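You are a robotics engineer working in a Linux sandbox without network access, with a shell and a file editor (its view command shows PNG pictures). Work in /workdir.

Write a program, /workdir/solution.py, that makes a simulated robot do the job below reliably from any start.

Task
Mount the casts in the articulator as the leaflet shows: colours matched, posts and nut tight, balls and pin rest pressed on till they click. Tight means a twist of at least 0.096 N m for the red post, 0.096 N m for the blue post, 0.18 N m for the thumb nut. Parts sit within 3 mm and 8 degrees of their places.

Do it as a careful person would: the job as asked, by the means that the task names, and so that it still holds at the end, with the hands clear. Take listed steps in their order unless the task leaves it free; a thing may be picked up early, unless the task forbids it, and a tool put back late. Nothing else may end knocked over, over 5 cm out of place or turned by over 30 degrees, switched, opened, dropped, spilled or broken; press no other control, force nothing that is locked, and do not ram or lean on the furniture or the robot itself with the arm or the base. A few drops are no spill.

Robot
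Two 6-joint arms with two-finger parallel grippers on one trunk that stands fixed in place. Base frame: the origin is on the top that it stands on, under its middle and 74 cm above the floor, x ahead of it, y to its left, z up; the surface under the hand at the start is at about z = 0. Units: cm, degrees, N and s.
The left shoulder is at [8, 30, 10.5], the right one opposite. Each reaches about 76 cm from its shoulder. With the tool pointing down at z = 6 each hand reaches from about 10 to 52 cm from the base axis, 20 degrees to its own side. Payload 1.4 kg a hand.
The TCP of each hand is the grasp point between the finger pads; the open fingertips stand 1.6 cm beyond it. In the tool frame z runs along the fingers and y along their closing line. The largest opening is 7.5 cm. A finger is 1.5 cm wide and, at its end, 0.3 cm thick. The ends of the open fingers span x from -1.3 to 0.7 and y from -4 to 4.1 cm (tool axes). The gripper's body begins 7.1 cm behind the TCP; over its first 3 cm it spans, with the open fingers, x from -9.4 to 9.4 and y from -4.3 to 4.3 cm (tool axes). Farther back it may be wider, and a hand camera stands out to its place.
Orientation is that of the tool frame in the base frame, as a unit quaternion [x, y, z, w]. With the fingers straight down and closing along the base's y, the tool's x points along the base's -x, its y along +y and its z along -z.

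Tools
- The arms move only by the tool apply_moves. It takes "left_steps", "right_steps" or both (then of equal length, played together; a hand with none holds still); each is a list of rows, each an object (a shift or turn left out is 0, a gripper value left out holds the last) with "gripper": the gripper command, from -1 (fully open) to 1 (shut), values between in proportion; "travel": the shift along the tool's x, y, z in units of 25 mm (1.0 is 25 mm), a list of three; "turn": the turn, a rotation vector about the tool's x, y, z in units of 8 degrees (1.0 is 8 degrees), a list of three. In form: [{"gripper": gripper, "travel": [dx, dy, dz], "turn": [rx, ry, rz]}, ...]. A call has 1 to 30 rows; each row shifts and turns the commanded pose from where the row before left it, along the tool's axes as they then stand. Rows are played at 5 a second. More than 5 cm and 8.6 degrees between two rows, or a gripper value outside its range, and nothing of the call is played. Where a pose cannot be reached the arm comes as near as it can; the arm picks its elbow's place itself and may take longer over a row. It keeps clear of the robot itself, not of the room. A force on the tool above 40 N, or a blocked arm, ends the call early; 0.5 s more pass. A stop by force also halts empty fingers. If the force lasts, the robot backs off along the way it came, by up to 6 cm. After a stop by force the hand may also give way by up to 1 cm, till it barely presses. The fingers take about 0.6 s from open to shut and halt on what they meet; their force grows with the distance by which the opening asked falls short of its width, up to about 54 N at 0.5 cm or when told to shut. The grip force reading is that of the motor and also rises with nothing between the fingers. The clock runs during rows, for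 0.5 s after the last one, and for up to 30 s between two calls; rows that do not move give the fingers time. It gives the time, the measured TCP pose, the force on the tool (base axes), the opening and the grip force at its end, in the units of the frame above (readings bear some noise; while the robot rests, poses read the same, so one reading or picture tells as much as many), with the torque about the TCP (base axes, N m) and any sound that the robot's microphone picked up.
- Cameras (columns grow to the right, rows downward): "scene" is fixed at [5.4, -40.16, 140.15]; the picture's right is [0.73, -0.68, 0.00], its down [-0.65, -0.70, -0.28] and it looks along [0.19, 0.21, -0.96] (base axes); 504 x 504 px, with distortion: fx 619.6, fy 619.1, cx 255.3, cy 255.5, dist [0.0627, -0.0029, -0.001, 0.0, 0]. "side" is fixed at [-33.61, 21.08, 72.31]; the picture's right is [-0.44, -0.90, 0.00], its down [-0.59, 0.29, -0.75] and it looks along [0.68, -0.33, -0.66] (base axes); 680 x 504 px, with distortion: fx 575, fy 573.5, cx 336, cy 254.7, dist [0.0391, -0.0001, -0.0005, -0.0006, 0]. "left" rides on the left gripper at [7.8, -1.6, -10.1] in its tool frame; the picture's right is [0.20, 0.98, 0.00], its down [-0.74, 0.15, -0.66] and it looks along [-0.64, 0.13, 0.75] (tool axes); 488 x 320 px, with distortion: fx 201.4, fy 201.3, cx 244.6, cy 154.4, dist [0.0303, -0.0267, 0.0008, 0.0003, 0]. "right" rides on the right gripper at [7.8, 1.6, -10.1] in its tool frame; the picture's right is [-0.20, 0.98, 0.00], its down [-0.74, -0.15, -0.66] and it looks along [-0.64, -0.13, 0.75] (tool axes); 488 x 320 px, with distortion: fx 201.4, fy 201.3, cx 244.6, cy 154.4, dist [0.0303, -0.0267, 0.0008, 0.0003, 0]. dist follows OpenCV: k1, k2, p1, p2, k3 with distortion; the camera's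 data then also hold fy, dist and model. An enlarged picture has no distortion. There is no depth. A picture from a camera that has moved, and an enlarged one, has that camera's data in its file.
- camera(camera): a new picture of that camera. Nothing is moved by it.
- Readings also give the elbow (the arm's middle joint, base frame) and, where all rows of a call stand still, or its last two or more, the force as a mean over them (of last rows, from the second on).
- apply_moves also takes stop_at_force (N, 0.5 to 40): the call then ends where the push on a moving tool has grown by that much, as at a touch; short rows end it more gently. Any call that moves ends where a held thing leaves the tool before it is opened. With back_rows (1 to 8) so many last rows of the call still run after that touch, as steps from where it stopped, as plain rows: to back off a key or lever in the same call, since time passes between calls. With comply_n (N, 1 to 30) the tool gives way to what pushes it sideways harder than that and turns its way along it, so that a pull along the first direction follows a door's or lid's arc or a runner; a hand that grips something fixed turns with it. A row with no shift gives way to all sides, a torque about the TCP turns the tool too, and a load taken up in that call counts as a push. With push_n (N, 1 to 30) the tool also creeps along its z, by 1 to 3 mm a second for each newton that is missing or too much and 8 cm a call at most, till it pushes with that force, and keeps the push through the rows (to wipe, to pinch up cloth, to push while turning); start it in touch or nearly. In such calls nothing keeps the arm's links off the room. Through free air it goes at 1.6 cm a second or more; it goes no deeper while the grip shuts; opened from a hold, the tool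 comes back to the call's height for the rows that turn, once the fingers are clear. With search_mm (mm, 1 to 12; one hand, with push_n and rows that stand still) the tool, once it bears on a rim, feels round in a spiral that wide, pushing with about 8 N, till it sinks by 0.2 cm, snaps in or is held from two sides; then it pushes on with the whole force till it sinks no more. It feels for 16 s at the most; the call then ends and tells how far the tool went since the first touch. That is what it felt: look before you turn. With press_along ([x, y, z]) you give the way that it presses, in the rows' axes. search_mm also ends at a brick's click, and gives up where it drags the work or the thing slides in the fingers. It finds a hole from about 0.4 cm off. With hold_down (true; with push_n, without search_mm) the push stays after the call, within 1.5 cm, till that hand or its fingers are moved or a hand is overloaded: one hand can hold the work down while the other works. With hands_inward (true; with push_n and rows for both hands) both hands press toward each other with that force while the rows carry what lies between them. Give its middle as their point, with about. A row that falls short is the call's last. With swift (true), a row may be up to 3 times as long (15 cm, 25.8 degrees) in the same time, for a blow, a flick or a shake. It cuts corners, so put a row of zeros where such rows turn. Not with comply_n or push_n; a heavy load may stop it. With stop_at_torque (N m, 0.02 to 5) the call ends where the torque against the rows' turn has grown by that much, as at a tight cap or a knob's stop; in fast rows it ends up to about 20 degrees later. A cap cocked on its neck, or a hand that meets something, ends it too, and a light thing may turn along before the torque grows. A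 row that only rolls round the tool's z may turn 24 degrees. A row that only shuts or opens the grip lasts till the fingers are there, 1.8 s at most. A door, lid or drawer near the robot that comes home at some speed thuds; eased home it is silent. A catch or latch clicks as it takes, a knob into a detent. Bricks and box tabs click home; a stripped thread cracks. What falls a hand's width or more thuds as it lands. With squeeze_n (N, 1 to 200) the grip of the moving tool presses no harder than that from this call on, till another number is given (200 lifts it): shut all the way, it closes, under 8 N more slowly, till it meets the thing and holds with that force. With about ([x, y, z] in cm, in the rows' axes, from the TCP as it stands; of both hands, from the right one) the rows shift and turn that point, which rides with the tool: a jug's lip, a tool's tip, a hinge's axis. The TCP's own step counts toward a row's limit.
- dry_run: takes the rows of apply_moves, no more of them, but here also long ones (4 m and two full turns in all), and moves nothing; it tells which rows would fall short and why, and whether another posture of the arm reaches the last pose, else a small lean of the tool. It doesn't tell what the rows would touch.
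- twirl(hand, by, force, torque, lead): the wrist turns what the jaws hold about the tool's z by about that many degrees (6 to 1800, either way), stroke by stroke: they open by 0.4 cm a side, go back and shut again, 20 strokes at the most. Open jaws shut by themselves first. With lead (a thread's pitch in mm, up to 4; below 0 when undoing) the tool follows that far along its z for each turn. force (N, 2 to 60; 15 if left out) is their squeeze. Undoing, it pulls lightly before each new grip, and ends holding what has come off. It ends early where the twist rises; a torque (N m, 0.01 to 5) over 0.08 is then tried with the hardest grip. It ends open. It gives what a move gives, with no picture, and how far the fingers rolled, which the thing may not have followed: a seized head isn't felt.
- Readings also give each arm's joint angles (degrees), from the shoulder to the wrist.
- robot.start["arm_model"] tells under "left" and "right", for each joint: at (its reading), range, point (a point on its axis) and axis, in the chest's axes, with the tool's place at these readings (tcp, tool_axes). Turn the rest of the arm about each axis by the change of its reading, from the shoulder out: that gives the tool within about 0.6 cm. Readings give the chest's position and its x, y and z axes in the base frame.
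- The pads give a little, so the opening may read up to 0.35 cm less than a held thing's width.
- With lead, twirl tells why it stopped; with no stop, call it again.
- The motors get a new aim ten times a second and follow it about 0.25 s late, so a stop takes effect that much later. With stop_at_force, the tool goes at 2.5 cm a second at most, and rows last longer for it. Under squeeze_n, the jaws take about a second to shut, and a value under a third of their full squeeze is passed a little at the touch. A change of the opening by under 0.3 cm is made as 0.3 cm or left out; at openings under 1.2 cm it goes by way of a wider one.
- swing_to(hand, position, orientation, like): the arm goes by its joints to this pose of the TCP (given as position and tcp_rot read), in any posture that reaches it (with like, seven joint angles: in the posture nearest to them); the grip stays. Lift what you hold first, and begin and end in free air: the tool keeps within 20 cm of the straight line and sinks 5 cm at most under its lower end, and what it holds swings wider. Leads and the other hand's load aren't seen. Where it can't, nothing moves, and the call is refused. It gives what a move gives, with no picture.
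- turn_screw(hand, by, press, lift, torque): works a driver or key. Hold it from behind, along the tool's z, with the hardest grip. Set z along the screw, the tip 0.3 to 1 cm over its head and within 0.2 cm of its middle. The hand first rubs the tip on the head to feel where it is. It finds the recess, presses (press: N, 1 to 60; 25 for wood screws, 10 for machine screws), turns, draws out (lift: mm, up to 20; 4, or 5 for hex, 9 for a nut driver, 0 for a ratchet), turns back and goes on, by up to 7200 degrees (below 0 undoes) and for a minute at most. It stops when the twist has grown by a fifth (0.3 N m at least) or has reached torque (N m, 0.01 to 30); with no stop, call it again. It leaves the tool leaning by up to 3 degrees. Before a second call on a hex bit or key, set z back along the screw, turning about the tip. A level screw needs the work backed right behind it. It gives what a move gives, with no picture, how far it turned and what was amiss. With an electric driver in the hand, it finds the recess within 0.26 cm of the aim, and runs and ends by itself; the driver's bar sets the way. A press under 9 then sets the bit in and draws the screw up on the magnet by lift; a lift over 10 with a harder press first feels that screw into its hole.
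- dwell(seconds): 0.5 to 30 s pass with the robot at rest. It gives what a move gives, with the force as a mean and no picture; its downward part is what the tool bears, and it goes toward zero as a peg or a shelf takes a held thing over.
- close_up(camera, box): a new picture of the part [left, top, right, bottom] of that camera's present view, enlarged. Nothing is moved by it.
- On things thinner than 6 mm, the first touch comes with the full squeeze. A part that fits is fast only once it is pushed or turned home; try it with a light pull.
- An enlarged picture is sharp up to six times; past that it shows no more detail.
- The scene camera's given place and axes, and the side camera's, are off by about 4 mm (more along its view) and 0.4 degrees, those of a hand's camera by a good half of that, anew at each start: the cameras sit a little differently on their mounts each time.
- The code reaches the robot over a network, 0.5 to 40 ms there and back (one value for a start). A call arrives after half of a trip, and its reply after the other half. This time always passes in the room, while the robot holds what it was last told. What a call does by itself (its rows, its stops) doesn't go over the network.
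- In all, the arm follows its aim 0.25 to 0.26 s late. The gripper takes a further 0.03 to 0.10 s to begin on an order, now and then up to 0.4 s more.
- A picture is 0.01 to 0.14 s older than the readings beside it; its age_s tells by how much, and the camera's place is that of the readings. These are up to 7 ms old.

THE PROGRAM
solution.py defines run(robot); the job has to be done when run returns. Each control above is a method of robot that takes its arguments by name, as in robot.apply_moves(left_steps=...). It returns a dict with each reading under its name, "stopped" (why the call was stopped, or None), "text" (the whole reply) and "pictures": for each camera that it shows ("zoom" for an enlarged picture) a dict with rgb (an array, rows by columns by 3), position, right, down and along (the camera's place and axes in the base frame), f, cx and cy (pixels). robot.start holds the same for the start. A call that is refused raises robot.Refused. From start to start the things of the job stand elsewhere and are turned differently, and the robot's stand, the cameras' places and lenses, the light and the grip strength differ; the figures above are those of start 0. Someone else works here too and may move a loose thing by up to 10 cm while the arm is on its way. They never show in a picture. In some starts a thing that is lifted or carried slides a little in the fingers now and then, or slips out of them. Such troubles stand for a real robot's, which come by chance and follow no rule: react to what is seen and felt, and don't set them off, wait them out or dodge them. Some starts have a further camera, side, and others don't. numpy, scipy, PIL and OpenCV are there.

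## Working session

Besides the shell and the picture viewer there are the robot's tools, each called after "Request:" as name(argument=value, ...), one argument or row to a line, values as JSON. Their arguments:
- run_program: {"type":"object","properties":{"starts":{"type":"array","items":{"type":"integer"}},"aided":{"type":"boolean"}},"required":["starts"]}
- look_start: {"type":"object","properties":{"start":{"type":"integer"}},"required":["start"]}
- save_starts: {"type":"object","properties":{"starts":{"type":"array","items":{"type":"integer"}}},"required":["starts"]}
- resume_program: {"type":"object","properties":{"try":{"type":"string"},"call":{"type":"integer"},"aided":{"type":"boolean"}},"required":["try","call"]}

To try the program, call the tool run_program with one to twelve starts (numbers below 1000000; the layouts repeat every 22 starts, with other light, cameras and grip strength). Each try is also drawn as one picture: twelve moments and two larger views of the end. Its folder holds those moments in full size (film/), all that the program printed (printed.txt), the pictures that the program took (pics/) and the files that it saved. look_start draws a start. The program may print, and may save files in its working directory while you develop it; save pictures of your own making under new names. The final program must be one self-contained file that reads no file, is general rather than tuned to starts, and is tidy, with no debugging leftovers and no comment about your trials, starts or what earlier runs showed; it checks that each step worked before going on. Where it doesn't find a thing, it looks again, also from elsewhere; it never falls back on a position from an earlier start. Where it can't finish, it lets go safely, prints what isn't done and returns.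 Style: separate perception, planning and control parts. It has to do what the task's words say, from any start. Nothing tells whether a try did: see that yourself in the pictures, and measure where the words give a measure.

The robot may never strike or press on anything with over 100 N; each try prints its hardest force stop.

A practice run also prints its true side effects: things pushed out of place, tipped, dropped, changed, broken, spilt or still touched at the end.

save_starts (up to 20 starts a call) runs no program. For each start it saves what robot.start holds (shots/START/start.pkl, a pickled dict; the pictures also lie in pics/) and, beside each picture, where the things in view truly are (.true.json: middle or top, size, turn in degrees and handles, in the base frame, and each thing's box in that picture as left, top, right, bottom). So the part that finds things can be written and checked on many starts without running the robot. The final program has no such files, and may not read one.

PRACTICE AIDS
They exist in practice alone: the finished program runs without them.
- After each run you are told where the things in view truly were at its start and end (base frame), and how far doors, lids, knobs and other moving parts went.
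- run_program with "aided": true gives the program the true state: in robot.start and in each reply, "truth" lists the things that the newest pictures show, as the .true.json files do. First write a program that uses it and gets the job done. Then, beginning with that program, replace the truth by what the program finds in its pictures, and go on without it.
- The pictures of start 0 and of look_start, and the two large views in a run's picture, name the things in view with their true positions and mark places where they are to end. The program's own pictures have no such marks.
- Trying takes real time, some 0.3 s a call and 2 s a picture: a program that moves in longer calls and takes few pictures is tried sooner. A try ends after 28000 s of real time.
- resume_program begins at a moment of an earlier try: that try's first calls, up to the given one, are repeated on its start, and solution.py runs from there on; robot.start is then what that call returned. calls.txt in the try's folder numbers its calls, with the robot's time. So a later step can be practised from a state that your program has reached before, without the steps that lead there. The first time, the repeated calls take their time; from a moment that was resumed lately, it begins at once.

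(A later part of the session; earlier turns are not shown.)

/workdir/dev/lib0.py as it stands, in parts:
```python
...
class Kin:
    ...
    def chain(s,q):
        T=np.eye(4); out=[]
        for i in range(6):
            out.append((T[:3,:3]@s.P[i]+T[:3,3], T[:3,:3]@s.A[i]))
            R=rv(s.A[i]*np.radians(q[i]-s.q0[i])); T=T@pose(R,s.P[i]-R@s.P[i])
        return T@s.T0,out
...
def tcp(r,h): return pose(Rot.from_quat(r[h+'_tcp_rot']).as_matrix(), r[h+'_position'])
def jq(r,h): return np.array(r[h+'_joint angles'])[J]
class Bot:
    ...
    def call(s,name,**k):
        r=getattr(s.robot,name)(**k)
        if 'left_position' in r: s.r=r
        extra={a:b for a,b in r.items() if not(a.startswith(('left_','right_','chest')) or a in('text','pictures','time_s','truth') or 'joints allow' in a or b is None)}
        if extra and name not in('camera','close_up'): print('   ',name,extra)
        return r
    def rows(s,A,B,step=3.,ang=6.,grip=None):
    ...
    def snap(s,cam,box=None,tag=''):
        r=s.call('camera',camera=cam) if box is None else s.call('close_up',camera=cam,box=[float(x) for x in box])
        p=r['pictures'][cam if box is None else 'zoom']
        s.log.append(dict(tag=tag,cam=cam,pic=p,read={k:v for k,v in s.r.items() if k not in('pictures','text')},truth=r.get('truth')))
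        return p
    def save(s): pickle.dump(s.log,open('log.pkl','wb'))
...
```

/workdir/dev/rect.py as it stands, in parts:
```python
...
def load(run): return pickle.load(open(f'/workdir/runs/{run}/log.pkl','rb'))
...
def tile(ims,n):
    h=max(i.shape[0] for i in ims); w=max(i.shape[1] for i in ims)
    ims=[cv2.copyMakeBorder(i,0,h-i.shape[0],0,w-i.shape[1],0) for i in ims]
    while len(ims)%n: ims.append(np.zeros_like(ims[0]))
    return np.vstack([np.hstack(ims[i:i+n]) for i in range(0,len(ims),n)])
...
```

View /workdir/pics/m1.png

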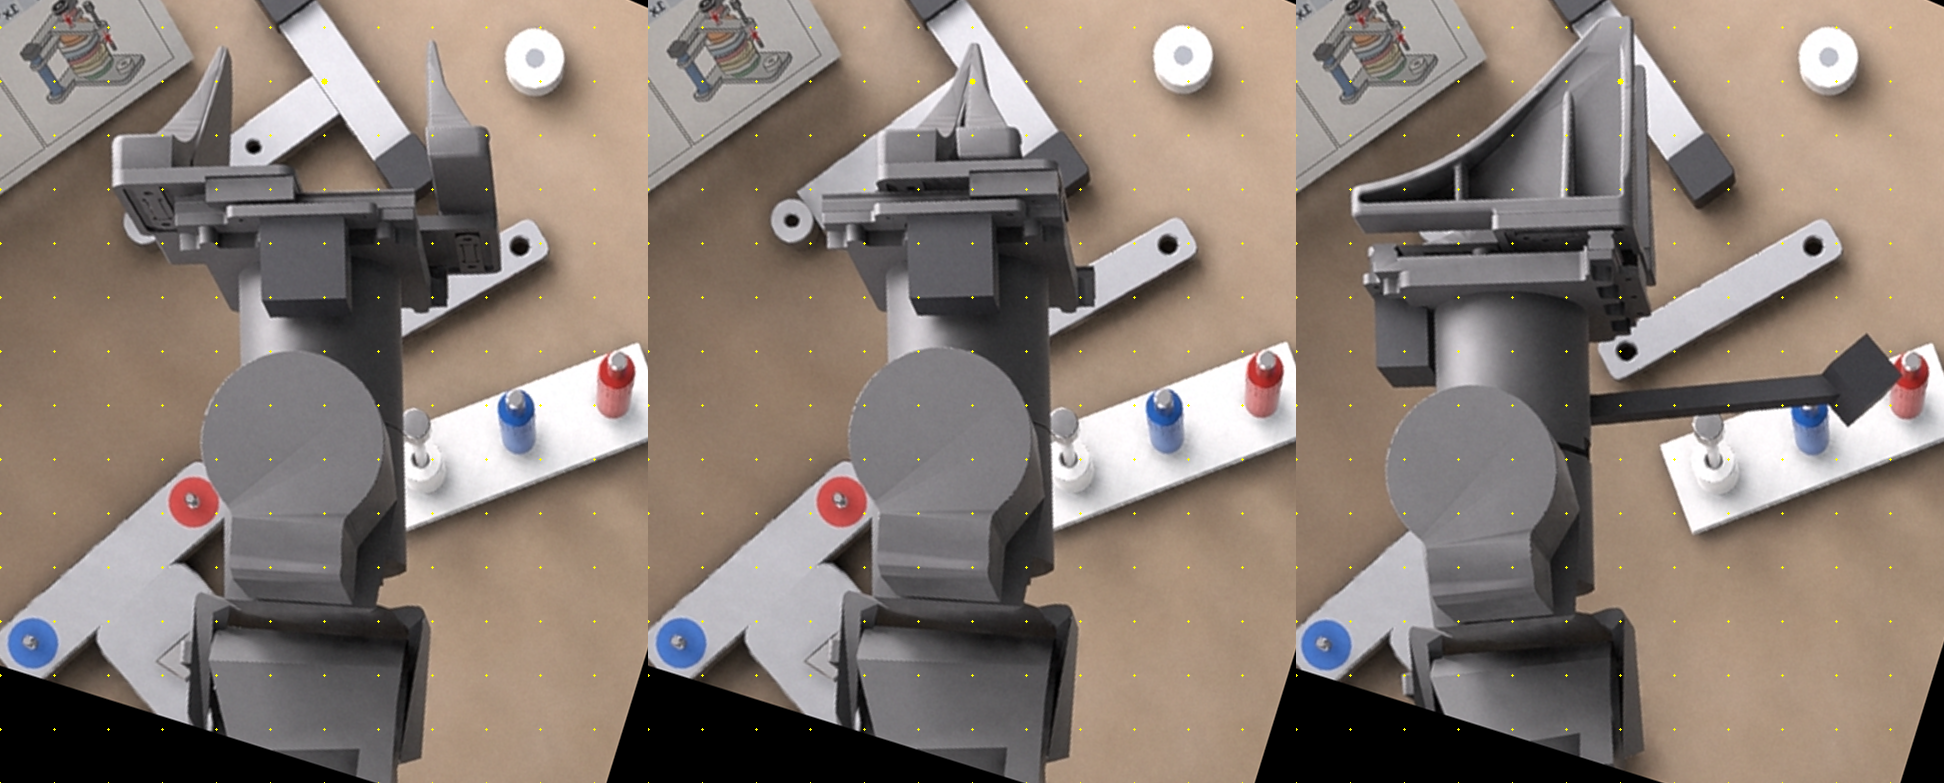

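```bash
mkdir -p /workdir/src && cd /workdir/src && cat > a_geometry.py <<'EOF'
"""Mount the casts in the dental articulator.

The file has five parts: geometry, shapes of the parts, perception, planning and control; the
job at its end puts them together. Lengths are in cm, angles in radians unless a name says
otherwise, and a pose is a 4 x 4 matrix.
"""
import itertools
from dataclasses import dataclass, field

import cv2
import numpy as np
from scipy.spatial.transform import Rotation

# ======================================================================================
# Geometry
# ======================================================================================

DEG = np.pi / 180
X, Y, Z = np.eye(3)


def norm(v):
    return np.linalg.norm(v, axis=-1)


def unit(v):
    return v / (norm(v)[..., None] + 1e-12)


def wrap(angle):
    return (angle + np.pi) % (2 * np.pi) - np.pi


def rot(vector):
    """Rotation matrices of one or many rotation vectors."""
    return Rotation.from_rotvec(vector).as_matrix()


def rotvec(matrix):
    return Rotation.from_matrix(matrix).as_rotvec()


def turn_onto(a, b):
    """The least rotation that takes direction a onto direction b."""
    axis = np.cross(a, b)
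    return rot(unit(axis) * np.arctan2(norm(axis), a @ b))


def pose(position=(0, 0, 0), rotation=np.eye(3)):
    position, rotation = np.asarray(position, float), np.asarray(rotation, float)
    out = np.zeros(np.broadcast_shapes(position.shape[:-1], rotation.shape[:-2]) + (4, 4))
    out[..., :3, :3], out[..., :3, 3], out[..., 3, 3] = rotation, position, 1
    return out


def flat_pose(x, y, yaw=0.0, z=0.0):
    return pose((x, y, z), rot(yaw * Z))


def yaw_of(T):
    return np.arctan2(T[1, 0] - T[0, 1], T[0, 0] + T[1, 1])


def inverse(T):
    back = np.swapaxes(T[..., :3, :3], -1, -2)
    return pose(-(back @ T[..., :3, 3:])[..., 0], back)


def carry(T, points):
    """Points (n x 3) given in the frame T, in T's parent frame; T may be a stack of poses."""
    return points @ np.swapaxes(T[..., :3, :3], -1, -2) + T[..., None, :3, 3]


def point(T, p):
    return T[..., :3, :3] @ np.asarray(p, float) + T[..., :3, 3]


def shifted(T, shift):
    """T moved by a shift given in its parent frame."""
    return pose(T[..., :3, 3] + shift, T[..., :3, :3])


def turned(T, rotation, centre):
    """T turned about a point of its parent frame."""
    return pose(centre - rotation @ centre, rotation) @ T


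def nudge(step):
    """The pose of a small step: three shifts, then a rotation vector."""
    return pose(step[..., :3], rot(step[..., 3:]))


def step_of(T):
    return np.concatenate([T[..., :3, 3], rotvec(T[..., :3, :3])], -1)


def adjoint(T):
    """The matrix that expresses a small step of the frame T in T's parent frame."""
    out = np.zeros((6, 6))
    out[:3, :3] = out[3:, 3:] = T[:3, :3]
    out[:3, 3:] = np.cross(T[:3, 3], T[:3, :3].T).T
    return out


def between(A, B, fractions):
    """Poses along the straight way from A to B."""
    f = np.asarray(fractions, float)[:, None]
    spin = rotvec(A[:3, :3].T @ B[:3, :3])
    return pose(A[:3, 3] + f * (B[:3, 3] - A[:3, 3]), A[:3, :3] @ rot(f * spin))


def gap(A, B):
    """Distance and angle between two poses."""
    return norm(A[:3, 3] - B[:3, 3]), norm(rotvec(A[:3, :3].T @ B[:3, :3]))
EOF
cat > d_kinematics.py <<'EOF'
# ======================================================================================
# Planning: the arms' kinematics and room
# ======================================================================================

JOINTS = [0, 1, 3, 4, 5, 6]
DOWN = np.diag([-1.0, 1.0, -1.0])
FULL_OPENING = 7.5


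def angle_about(axis, a, b):
    """The turn about an axis that takes direction a towards direction b."""
    return np.arctan2(np.cross(a, b) @ axis, (a * b).sum(-1) - (a @ axis) * (b @ axis))


class Chain:
    """One arm as the robot describes it: six turning joints, the middle three parallel."""

    def __init__(self, model, chest):
        self.rest = np.array(model["at"])[JOINTS] * DEG
        self.limits = np.array(model["range"])[JOINTS] * DEG
        self.points = np.array(model["point"])[JOINTS] + chest
        self.axes = unit(np.array(model["axis"])[JOINTS])
        self.tool = pose(np.array(model["tcp"]) + chest, rot(rotvec(np.array(model["tool_axes"]).T)))
        self.wrist = self.points[5] + self.axes[5] * ((self.points[4] - self.points[5]) @ self.axes[5])
        self.foot = self.points[0] * (1, 1, 0)

    def links(self, q):
        """How each link has moved from the rest posture: six poses for each posture."""
        out, T = [], np.eye(4)
        for j in range(6):
            R = rot((q[..., j, None] - self.rest[j]) * self.axes[j])
            T = T @ pose(self.points[j] - R @ self.points[j], R)
            out.append(T)
        return out

    def forward(self, q):
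        return self.links(q)[5] @ self.tool

    def solve(self, T):
        """Joint angles (elbow up) for tool poses, and how far they stay inside their range."""
        single = T.ndim == 2
        G = T.reshape(-1, 4, 4) @ inverse(self.tool)
        (a1, a2, a3, a4, a5, a6), (p1, p2, p3, p4) = self.axes, self.points[:4]
        ahead = np.cross(a2, Z)
        wrist = point(G, self.wrist) - p1
        side = np.arcsin(np.clip((self.wrist - p1) @ a2 / (norm(wrist[:, :2]) + 1e-9), -1, 1))
        t1 = angle_about(a1, ahead, wrist) - side * a1[2]
        back = rot(-t1[:, None] * a1)
        R = back @ G[:, :3, :3]
        roll_axis = R @ a6
        lean = np.cross(a5, a6) @ a2
        t5 = np.sign(lean) * (np.arcsin(np.clip(roll_axis @ a2, -1, 1)) - np.arcsin(a6 @ a2))
        R5 = rot(t5[:, None] * a5)
        pitch = angle_about(a2, R5 @ a6, roll_axis)
        R4 = rot(pitch[:, None] * a2)
        t6 = angle_about(a6, a5, np.swapaxes(R4 @ R5, 1, 2) @ R @ a5)
        reach = (back @ wrist[..., None])[..., 0] + p1 - R4 @ (self.wrist - p4) - p2
        upper, fore = (v - np.multiply.outer(v @ a2, a2) for v in (p3 - p2, p4 - p3))
        span = norm(reach - np.outer(reach @ a2, a2))
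        cosine = (span ** 2 - upper @ upper - fore @ fore) / (2 * norm(upper) * norm(fore))
        bend = np.arccos(np.clip(cosine, -1, 1)) - angle_about(a2, upper, fore)
        t2 = angle_about(a2, upper + rot(bend[:, None] * a2) @ fore, reach)
        turns = np.stack([t1, t2, bend * (a3 @ a2), (pitch - t2 - bend) * (a4 @ a2), t5, t6], -1)
        q = wrap(turns + self.rest)
        slack = np.minimum(q - self.limits[:, 0], self.limits[:, 1] - q).min(-1)
        slack = np.where(np.abs(cosine) < 1, slack, -np.abs(cosine))
        return (q[0], slack[0]) if single else (q, slack)
EOF
cd ../dev; cat > t2.py <<'EOF'
import pickle,time
exec(open('../src/a_geometry.py').read()); exec(open('../src/d_kinematics.py').read())
for s in (0,3,50):
  d=pickle.load(open(f'../shots/{s}/start.pkl','rb'))
  for h in('left','right'):
    c=Chain(d['arm_model'][h],np.array(d['chest position']))
    q=np.random.uniform(c.limits[:,0]+.1,c.limits[:,1]-.1,(2000,6)); q[:,1]=np.random.uniform(0,1.2,2000)
    T=c.forward(q); t=time.time(); q2,sl=c.solve(T); dt=time.time()-t
    ok=np.abs(q2-q).max(1)<.02
    e=norm(c.forward(q2)[:,:3,3]-T[:,:3,3])
    print(s,h,ok.mean(),np.percentile(e[ok],[50,99]).round(3),round(dt,3),np.round(c.axes[[1,2,3]],2).tolist(),np.round(c.rest/DEG))
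EOF
python3 t2.py
```

```text
0 left 0.9645 [0. 0.] 0.002 [[0.01, 1.0, 0.0], [0.01, 1.0, 0.0], [0.01, 1.0, 0.0]] [ 0. 26. 74. 81. 90.  0.]
0 right 0.9575 [0.002 0.003] 0.002 [[-0.01, 1.0, 0.0], [-0.01, 1.0, 0.0], [-0.01, 1.0, 0.0]] [ 0. 27. 73. 82. 90.  0.]
3 left 0.974 [0.002 0.004] 0.002 [[-0.84, 0.54, 0.0], [-0.84, 0.54, 0.0], [-0.84, 0.54, 0.0]] [-58.  23.  81.  76.  91. -57.]
3 right 0.9615 [0.    0.001] 0.002 [[0.28, 0.96, 0.0], [0.28, 0.96, 0.0], [0.28, 0.96, 0.0]] [-16.  26.  74.  82.  90. -17.]
50 left 0.9685 [0.003 0.005] 0.002 [[-0.85, 0.53, 0.0], [-0.85, 0.53, 0.0], [-0.85, 0.53, 0.0]] [-58.   1. 103.  76.  91. -58.]
50 right 0.9665 [0. 0.] 0.002 [[0.26, 0.96, 0.0], [0.26, 0.96, 0.0], [0.26, 0.96, 0.0]] [-15.   4. 100.  76.  90. -15.]
```

```bash
cd /workdir/src && cat > e_room.py <<'EOF'
def _finger_balls():
    """Balls (x, y outward from the pad, z, radius) that fill one finger, in tool axes."""
    balls = []
    for z, left, thick in ((1.45, -1.0, 0.3), (1.0, -1.4, 0.42), (0.5, -1.85, 0.56), (0.0, -2.3, 0.7),
                           (-0.7, -3.0, 0.95), (-1.5, -3.9, 1.25), (-2.4, -5.2, 1.7), (-3.4, -7.0, 2.2),
                           (-4.7, -9.4, 2.4)):
        r = thick / 2
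        count = int(min(5, np.ceil((0.55 - left) / (2.2 * r)) + 1))
        balls += [(x, r, z, r) for x in np.linspace(left + r, 0.55 - r, count)]
    return np.array(balls)


FINGER_BALLS = _finger_balls()


def hand_balls(opening, camera_side):
    """Balls (x, y, z, radius) that fill the hand with its camera, in tool axes."""
    fingers = [(FINGER_BALLS + (0, opening / 2, 0, 0)) * (1, side, 1, 1) for side in (1, -1)]
    body = [(x, y, -6.7, 1.5) for x in (-8.0, -5.6, -3.2, -0.7) for y in (-3.0, -1.0, 1.0, 3.0)]
    body += [(-4.56, 0, z, 3.4) for z in (-10.0, -13.0, -16.0)] + [(-8.0, 0, -9.7, 2.2)]
    body += [(x, camera_side * (x + 2) / 6.5, -11.7, 0.9) for x in (0.0, 2.0, 4.0, 6.0)]
    body += [(8.6, camera_side * 1.75, -11.0, 1.9)]
    return np.vstack(fingers + [body])


def link_balls(chain):
    """Balls that fill the arm's links at the rest posture: (link, balls) pairs."""
    _, shoulder, elbow, pitch, yaw, _ = chain.points
    upward = unit(np.cross(pitch - elbow, chain.axes[1]))
    knee = elbow + 4.5 * upward + 4 * unit(pitch - elbow)

    def row(a, b, count, radius):
        return np.c_[np.linspace(a, b, count), np.full(count, radius)]

    return [(1, row(shoulder + 0.3 * (elbow - shoulder), elbow, 5, 4.6)),
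            (2, row(knee, pitch, 7, 4.3)),
            (3, row((pitch + yaw) / 2, yaw, 2, 4.3)),
            (4, row(chain.wrist, chain.wrist, 1, 3.8))]


class Room:
    """The table top and upright boxes with rounded corners that an arm has to keep clear of."""

    def __init__(self, boxes):
        self.names = [b[0] for b in boxes]
        self.frames = inverse(np.array([b[1] for b in boxes])).astype(np.float32)
        self.centres = np.array([b[1][:3, 3] for b in boxes])
        self.halves = np.array([b[2] for b in boxes], np.float32)
        self.rounding = np.array([b[3] for b in boxes], np.float32)
        self.sizes = norm(self.halves)

    def clearance(self, balls, table=0.0):
        """The least free space, up to 5 cm, around each set of balls (n x m x 4)."""
        centres, radii = balls[..., :3].astype(np.float32), balls[..., 3].astype(np.float32)
        least = np.minimum((centres[..., 2] - radii).min(-1) + table, 5.0)
        low, high = (centres - radii[..., None]).min(1), (centres + radii[..., None]).max(1)
        away = norm(np.maximum(np.maximum(low[:, None] - self.centres, self.centres - high[:, None]), 0))
        for k, near in enumerate((away - self.sizes < 5.0).T):
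            if not near.any():
                continue
            over = np.abs(centres[near] @ self.frames[k, :3, :3].T + self.frames[k, :3, 3]) - self.halves[k]
            dx, dy = over[..., 0] + self.rounding[k], over[..., 1] + self.rounding[k]
            flat = np.hypot(np.maximum(dx, 0), np.maximum(dy, 0)) + np.minimum(np.maximum(dx, dy), 0)
            flat -= self.rounding[k]
            tall = over[..., 2]
            distance = np.hypot(np.maximum(flat, 0), np.maximum(tall, 0)) + np.minimum(np.maximum(flat, tall), 0)
            least[near] = np.minimum(least[near], (distance - radii[near]).min(-1))
        return least


JOINT_WEIGHTS = np.array([40.0, 40.0, 35.0, 25.0, 20.0, 14.0])


def joint_way(a, b, step=1.5):
    count = int(np.ceil(norm((b - a) * JOINT_WEIGHTS) / step)) + 1
    return np.linspace(a, b, max(count, 2))


def find_route(start, goal, clearance, draw, margin):
    """Postures that lead from start to goal and keep a margin, except close to their ends."""
    ends = np.array([start, goal])
    at_ends = np.minimum(clearance(ends) - 0.15, margin)

    def free(a, b):
        way = joint_way(a, b)
        away = norm((way[:, None] - ends) * JOINT_WEIGHTS)
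        needed = np.minimum((at_ends + 0.1 * away).min(1), margin)
        return all((clearance(way[s]) >= needed[s]).all() for s in (np.s_[len(way) // 2 % 4::4], np.s_[:]))

    if free(start, goal):
        return [start, goal]
    random = np.random.default_rng(0)
    trees = [([start], [None]), ([goal], [None])]

    def grow(tree, aim, longest):
        nodes, parents = tree
        distances = norm((np.array(nodes) - aim) * JOINT_WEIGHTS)
        k = int(distances.argmin())
        new = nodes[k] + (aim - nodes[k]) * min(1, longest / (distances[k] + 1e-9))
        if not free(nodes[k], new):
            return None
        nodes.append(new)
        parents.append(k)
        return new

    def branch(tree):
        k, out = len(tree[0]) - 1, []
        while k is not None:
            out.append(tree[0][k])
            k = tree[1][k]
        return out

    for turn, aim in enumerate(draw(random)):
        new = grow(trees[turn % 2], aim, random.uniform(6, 30))
        if new is not None and grow(trees[1 - turn % 2], new, np.inf) is not None:
            route = branch(trees[0])[::-1] + branch(trees[1])[1:]
            break
    else:
        return None
    for _ in range(2):
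        dense = [route[0]] + [q for a, b in zip(route, route[1:]) for q in joint_way(a, b, 8)[1:]]
        route, k = [dense[0]], 0
        while k < len(dense) - 1:
            k = next((j for j in range(len(dense) - 1, k + 1, -1) if free(dense[k], dense[j])), k + 1)
            route.append(dense[k])
        route = route[::-1]
    return route
EOF
cd ../dev && cat > lib1.py <<'EOF'
"""exploration with planner, truth based"""
import pickle, time
for f in ('a_geometry','d_kinematics','e_room'): exec(open(f'/workdir/src/{f}.py').read())
from lib0 import Bot, tcp, jq, proj
def truth_room(things, extra=()):
    boxes=[('mast',pose((0,0,40)),(4,4,40),4),('mastfoot',pose((0,0,5)),(6.5,6.5,6),6.5)]
    for t in things:
        s=np.array(t['size'])/2
        if t['tilt']>45: s=np.array([1.4,1.4,.9])
        g=2 if t['name']=='leaflet' else 0
        boxes.append((t['name'],flat_pose(*t['centre'][:2],t['yaw']*DEG,t['centre'][2]),s+g,0))
    return Room(boxes+list(extra))
class Mover(Bot):
    def __init__(s,robot,things):
        super().__init__(robot); st=robot.start
        s.ch={h:Chain(st['arm_model'][h],np.array(st['chest position'])) for h in s.kin}
        s.things=things; s.rng=np.random.default_rng(1)
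    def balls(s,h,q,opening=7.5):
        c=s.ch[h]; L=c.links(q); out=[]
        for k,b in link_balls(c)+[(None,hand_balls(opening,1 if h=='right' else -1))]:
            T=L[5]@c.tool if k is None else L[k]
            P=carry(T,b[:,:3]); out.append(np.concatenate([P,np.broadcast_to(b[:,3:],P.shape[:-1]+(1,))],-1))
        return np.concatenate(out,-2)
    def room(s,h):
        o='left' if h=='right' else 'right'
        B=s.balls(o,jq(s.r,o)*DEG); B=B[B[:,3]>1.1]
        ex=[('other',pose(b[:3]),(b[3]+1,)*3,b[3]+1) for b in B]
        ex+=[('foot',pose(c.foot+(0,0,5)),(5.5,5.5,8),5.5) for k,c in s.ch.items() if k==o]
        return truth_room(s.things,ex)
    def clear(s,h,room):
        c=s.ch[h]; own=Room([('foot',pose(c.foot+(0,0,5)),(6,6,9),6)])
        def f(q):
            B=s.balls(h,q)
            return np.minimum(room.clearance(B),own.clearance(B[:,15:]))
        return f
    def route(s,h,q1,margin=2.5):
        c=s.ch[h]; q0=c.solve(s.cmd[h])[0]; f=s.clear(h,s.room(h))
        def draw(r):
            lo=np.minimum(q0,q1)-.6; hi=np.maximum(q0,q1)+.6
            return np.clip(r.uniform(lo,hi,(400,6)),c.limits[:,0]+.05,c.limits[:,1]-.05)
        R=find_route(q0,q1,f,draw,margin)
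        if R is None: return False
        qs=np.vstack([joint_way(a,b,4)[1:] for a,b in zip(R,R[1:])]); rows=[]; A=s.cmd[h]
        for T in c.forward(qs):
            rows+=s.rows(A,T,4.5,8); A=T
        for i in range(0,len(rows),30): s.call('apply_moves',**{h+'_steps':rows[i:i+30]})
        s.cmd[h]=A
        d,a=gap(A,tcp(s.r,h))
        if d>1.2 or a>4*DEG: print('off',d,a/DEG); s.cmd[h]=tcp(s.r,h)
        return True
    def zoom(s,h,X,rad,tag):
        T=tcp(s.r,h); p0=s.robot.start['pictures'][h]; T0=tcp(s.robot.start,h)
        C=T@inverse(T0)@pose(p0['position'],np.array([p0['right'],p0['down'],p0['along']]).T)
        x=point(inverse(C),X); c=x[:2]/x[2]*p0['f']+(p0['cx'],p0['cy']); r=max(320/12,p0['f']*rad/x[2]); r=min(r,159)
        w=r*488/320; c=np.clip(c,(w,r),(488-w,320-r))
        return s.snap(h,[c[0]-w,c[1]-r,c[0]+w,c[1]+r],tag)
    def viewpose(s,h,X,dist=(5,9),n=600):
        c=s.ch[h]; r=s.rng; az=np.arctan2(*(X-c.foot)[1::-1])
        R=rot(az*Z)@rot(np.c_[r.uniform(-25,25,n),-r.uniform(-10,45,n),np.zeros(n)]*DEG)@DOWN@rot(r.uniform(-110,110,(n,1))*DEG*Z)
        off=np.c_[r.uniform(1,4,n),r.uniform(-1,1,n),r.uniform(*dist,n)]
        T=pose(X-(R@off[...,None])[...,0],R); q,sl=c.solve(T); q=q[sl>.08]
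        if not len(q): return None
        q=q[s.clear(h,s.room(h))(q)>2.5]
        return q[0] if len(q) else None
EOF
cat > ../solution.py <<'EOF'
import sys; sys.path.insert(0,'/workdir/dev')
from lib1 import *
def run(robot):
    b=Mover(robot,robot.start['truth'])
    T={t['name']:t for t in robot.start['truth']}
    plan={'left':[('articulator base',8),('cross beam',3),('upper arm',4),('blue post',5),('incisal pin',3),('blue hinge ball',3),('pin rest',3)],
          'right':[('articulator base',8),('green mounting plate',4),('lower cast',5),('wax bite',4),('upper cast',5),('orange mounting plate',4),('thumb nut',3),('red hinge ball',2)]}
    for h in plan:
        home=jq(b.r,h)*DEG
        for n,k in plan[h]:
            Xc=np.array(T[n]['centre']); rad=.5*np.linalg.norm(T[n]['size'])+1.2
            for i in range(k):
                q=b.viewpose(h,Xc,(4,11))
                if q is None or not b.route(h,q): print('no view',n); continue
                b.call('dwell',seconds=.5)
                b.zoom(h,Xc,rad,n); b.snap(h,None,'full')
                if n=='articulator base':
                    B=flat_pose(*Xc[:2],T[n]['yaw']*DEG)
                    b.zoom(h,point(B,[(5.5,6.5,2),(-5.5,6.5,2),(0,.8,2),(0,-6,2)][i%4]),3,'basedetail')
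        b.route(h,home)
    b.save()
EOF
```

```text
(no output)
```

Request:
run_program(
  starts=[1,23],
  aided=true,
)

```text
start 1: the program ran to its end; ended at 290 s after 275 calls; force stops 0; side effects: none; picture: runs/008_start1/film.png
truly, at the start (base frame, cm): articulator base middle [32.7, -0.8, 1.4], turned 96.0 degrees; cross beam middle [28.2, 21.1, 0.5], turned -78.0 degrees; green mounting plate middle [17.2, -18.0, 0.8], turned -128.0 degrees; lower cast middle [38.6, -48.4, 1.9], turned 138.0 degrees; wax bite middle [50.6, -42.9, 0.5], turned 151.0 degrees; upper cast middle [44.1, -28.0, 2.2], turned -92.0 degrees; orange mounting plate middle [33.4, -38.1, 1.5], turned -140.0 degrees; upper arm middle [46.5, 21.9, 0.8], turned -41.0 degrees; incisal pin middle [15.8, 11.7, 7.0], turned -108.0 degrees; red post middle [19.1, 21.5, 5.2], turned -108.0 degrees; red hinge ball middle [36.5, -22.6, 0.9], turned -3.0 degrees; blue post middle [17.4, 16.5, 5.2], turned -108.0 degrees; blue hinge ball middle [22.1, 42.6, 0.9], turned 128.0 degrees; pin rest middle [45.5, 7.5, 0.6], turned -103.0 degrees; thumb nut middle [41.1, -20.3, 0.8], turned -77.0 degrees; leaflet middle [58.4, -11.0, 13.3], turned -90.0 degrees
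truly, at the end (base frame, cm): articulator base middle [32.7, -0.8, 1.4], turned 96.0 degrees; cross beam middle [28.2, 21.1, 0.5], turned -78.0 degrees; green mounting plate middle [17.2, -18.0, 0.8], turned -128.0 degrees; lower cast middle [38.6, -48.4, 1.9], turned 138.0 degrees; wax bite middle [50.6, -42.9, 0.5], turned 151.0 degrees; upper cast middle [44.1, -28.0, 2.2], turned -92.0 degrees; orange mounting plate middle [33.4, -38.1, 1.5], turned -140.0 degrees; upper arm middle [56.0, 19.9, 0.8], turned -46.0 degrees; incisal pin middle [15.8, 11.7, 7.0], turned -108.0 degrees; red post middle [19.1, 21.5, 5.2], turned -108.0 degrees; red hinge ball middle [36.5, -22.6, 0.9], turned -3.0 degrees; blue post middle [17.4, 16.5, 5.2], turned -108.0 degrees; blue hinge ball middle [22.1, 42.6, 0.9], turned 128.0 degrees; pin rest middle [45.5, 7.5, 0.6], turned -103.0 degrees; thumb nut middle [41.1, -20.3, 0.8], turned -77.0 degrees; leaflet middle [58.4, -11.0, 13.3], turned -90.0 degrees

start 23: the program ran to its end; ended at 296 s after 275 calls; force stops 0; side effects: none; picture: runs/008_start23/film.png
truly, at the start (base frame, cm): articulator base middle [32.7, -0.8, 1.4], turned 96.0 degrees; cross beam middle [28.2, 21.1, 0.5], turned -78.0 degrees; green mounting plate middle [17.2, -18.0, 0.8], turned -128.0 degrees; lower cast middle [38.6, -48.4, 1.9], turned 138.0 degrees; wax bite middle [50.6, -42.9, 0.5], turned 151.0 degrees; upper cast middle [44.1, -28.0, 2.2], turned -92.0 degrees; orange mounting plate middle [33.4, -38.1, 1.5], turned -140.0 degrees; upper arm middle [46.5, 21.9, 0.8], turned -41.0 degrees; incisal pin middle [15.8, 11.7, 7.0], turned -108.0 degrees; red post middle [19.1, 21.5, 5.2], turned -108.0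 degrees; red hinge ball middle [36.5, -22.6, 0.9], turned -3.0 degrees; blue post middle [17.4, 16.5, 5.2], turned -108.0 degrees; blue hinge ball middle [22.1, 42.6, 0.9], turned 128.0 degrees; pin rest middle [45.5, 7.5, 0.6], turned -103.0 degrees; thumb nut middle [41.1, -20.3, 0.8], turned -77.0 degrees; leaflet middle [58.4, -11.0, 13.3], turned -90.0 degrees
truly, at the end (base frame, cm): articulator base middle [32.7, -0.8, 1.4], turned 96.0 degrees; cross beam middle [28.2, 21.1, 0.5], turned -78.0 degrees; green mounting plate middle [17.2, -18.0, 0.8], turned -128.0 degrees; lower cast middle [38.6, -48.4, 1.9], turned 138.0 degrees; wax bite middle [50.6, -42.9, 0.5], turned 151.0 degrees; upper cast middle [44.1, -28.0, 2.2], turned -92.0 degrees; orange mounting plate middle [33.4, -38.1, 1.5], turned -140.0 degrees; upper arm middle [46.5, 21.9, 0.8], turned -41.0 degrees; incisal pin middle [15.8, 11.7, 7.0], turned -108.0 degrees; red post middle [19.1, 21.5, 5.2], turned -108.0 degrees; red hinge ball middle [36.5, -22.6, 0.9], turned -3.0 degrees; blue post middle [17.4, 16.5, 5.2], turned -108.0 degrees; blue hinge ball middle [22.1, 42.6, 0.9], turned 128.0 degrees; pin rest middle [45.5, 7.5, 0.6], turned -103.0 degrees; thumb nut middle [41.1, -20.3, 0.8], turned -77.0 degrees; leaflet middle [58.4, -11.0, 13.3], turned -90.0 degrees
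```

```bash
cd /workdir/dev && cat > t1.py <<'EOF'
from rect import *
L=load('008_start1')
ims=[e['pic']['rgb'][:320,:,::-1] for e in L if e['tag'] in('basedetail',)][:8]+[e['pic']['rgb'][:320,:,::-1] for e in L if e['tag'] in('articulator base',)][:4]
out(tile(ims,4))
EOF
python3 t1.py; ls -la --time-style=full-iso ../runs/008_start*/log.pkl
```

```text
-rw-r--r-- 1 agent agent 68212785 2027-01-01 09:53:46.389326135 +0000 ../runs/008_start1/log.pkl
-rw-r--r-- 1 agent agent 68212785 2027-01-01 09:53:53.893326451 +0000 ../runs/008_start23/log.pkl
```

View /workdir/pics/m1.png

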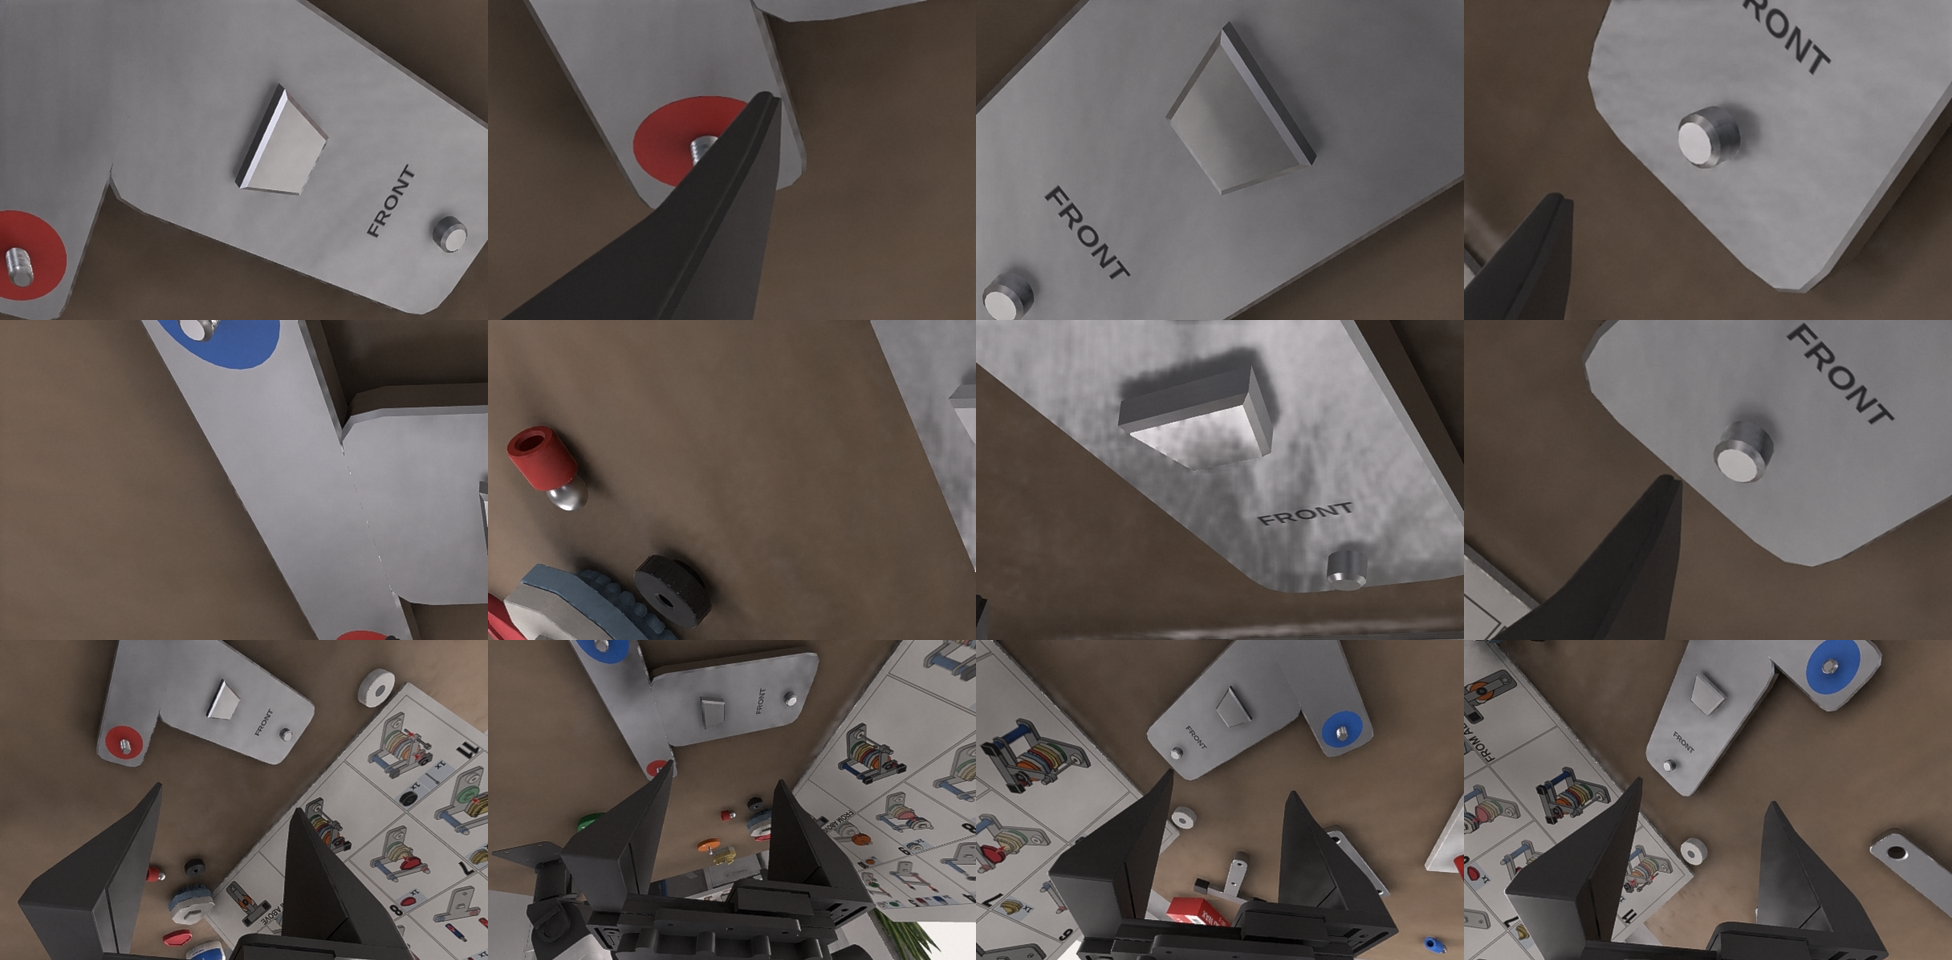

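```bash
cd /workdir/dev && cat > t1.py <<'EOF'
from rect import *
L=load('008_start23')
ims=[]
for n,k in (('cross beam',1),('upper arm',3),('blue post',2),('incisal pin',2),('pin rest',1),('blue hinge ball',1),('green mounting plate',1),('lower cast',2),('wax bite',2),('upper cast',3),('orange mounting plate',1),('thumb nut',1)):
    ims+=[e['pic']['rgb'][:320,:,::-1] for e in L if e['tag']==n][:k]
out(tile(ims,4))
EOF
python3 t1.py
```

```text
(no output)
```

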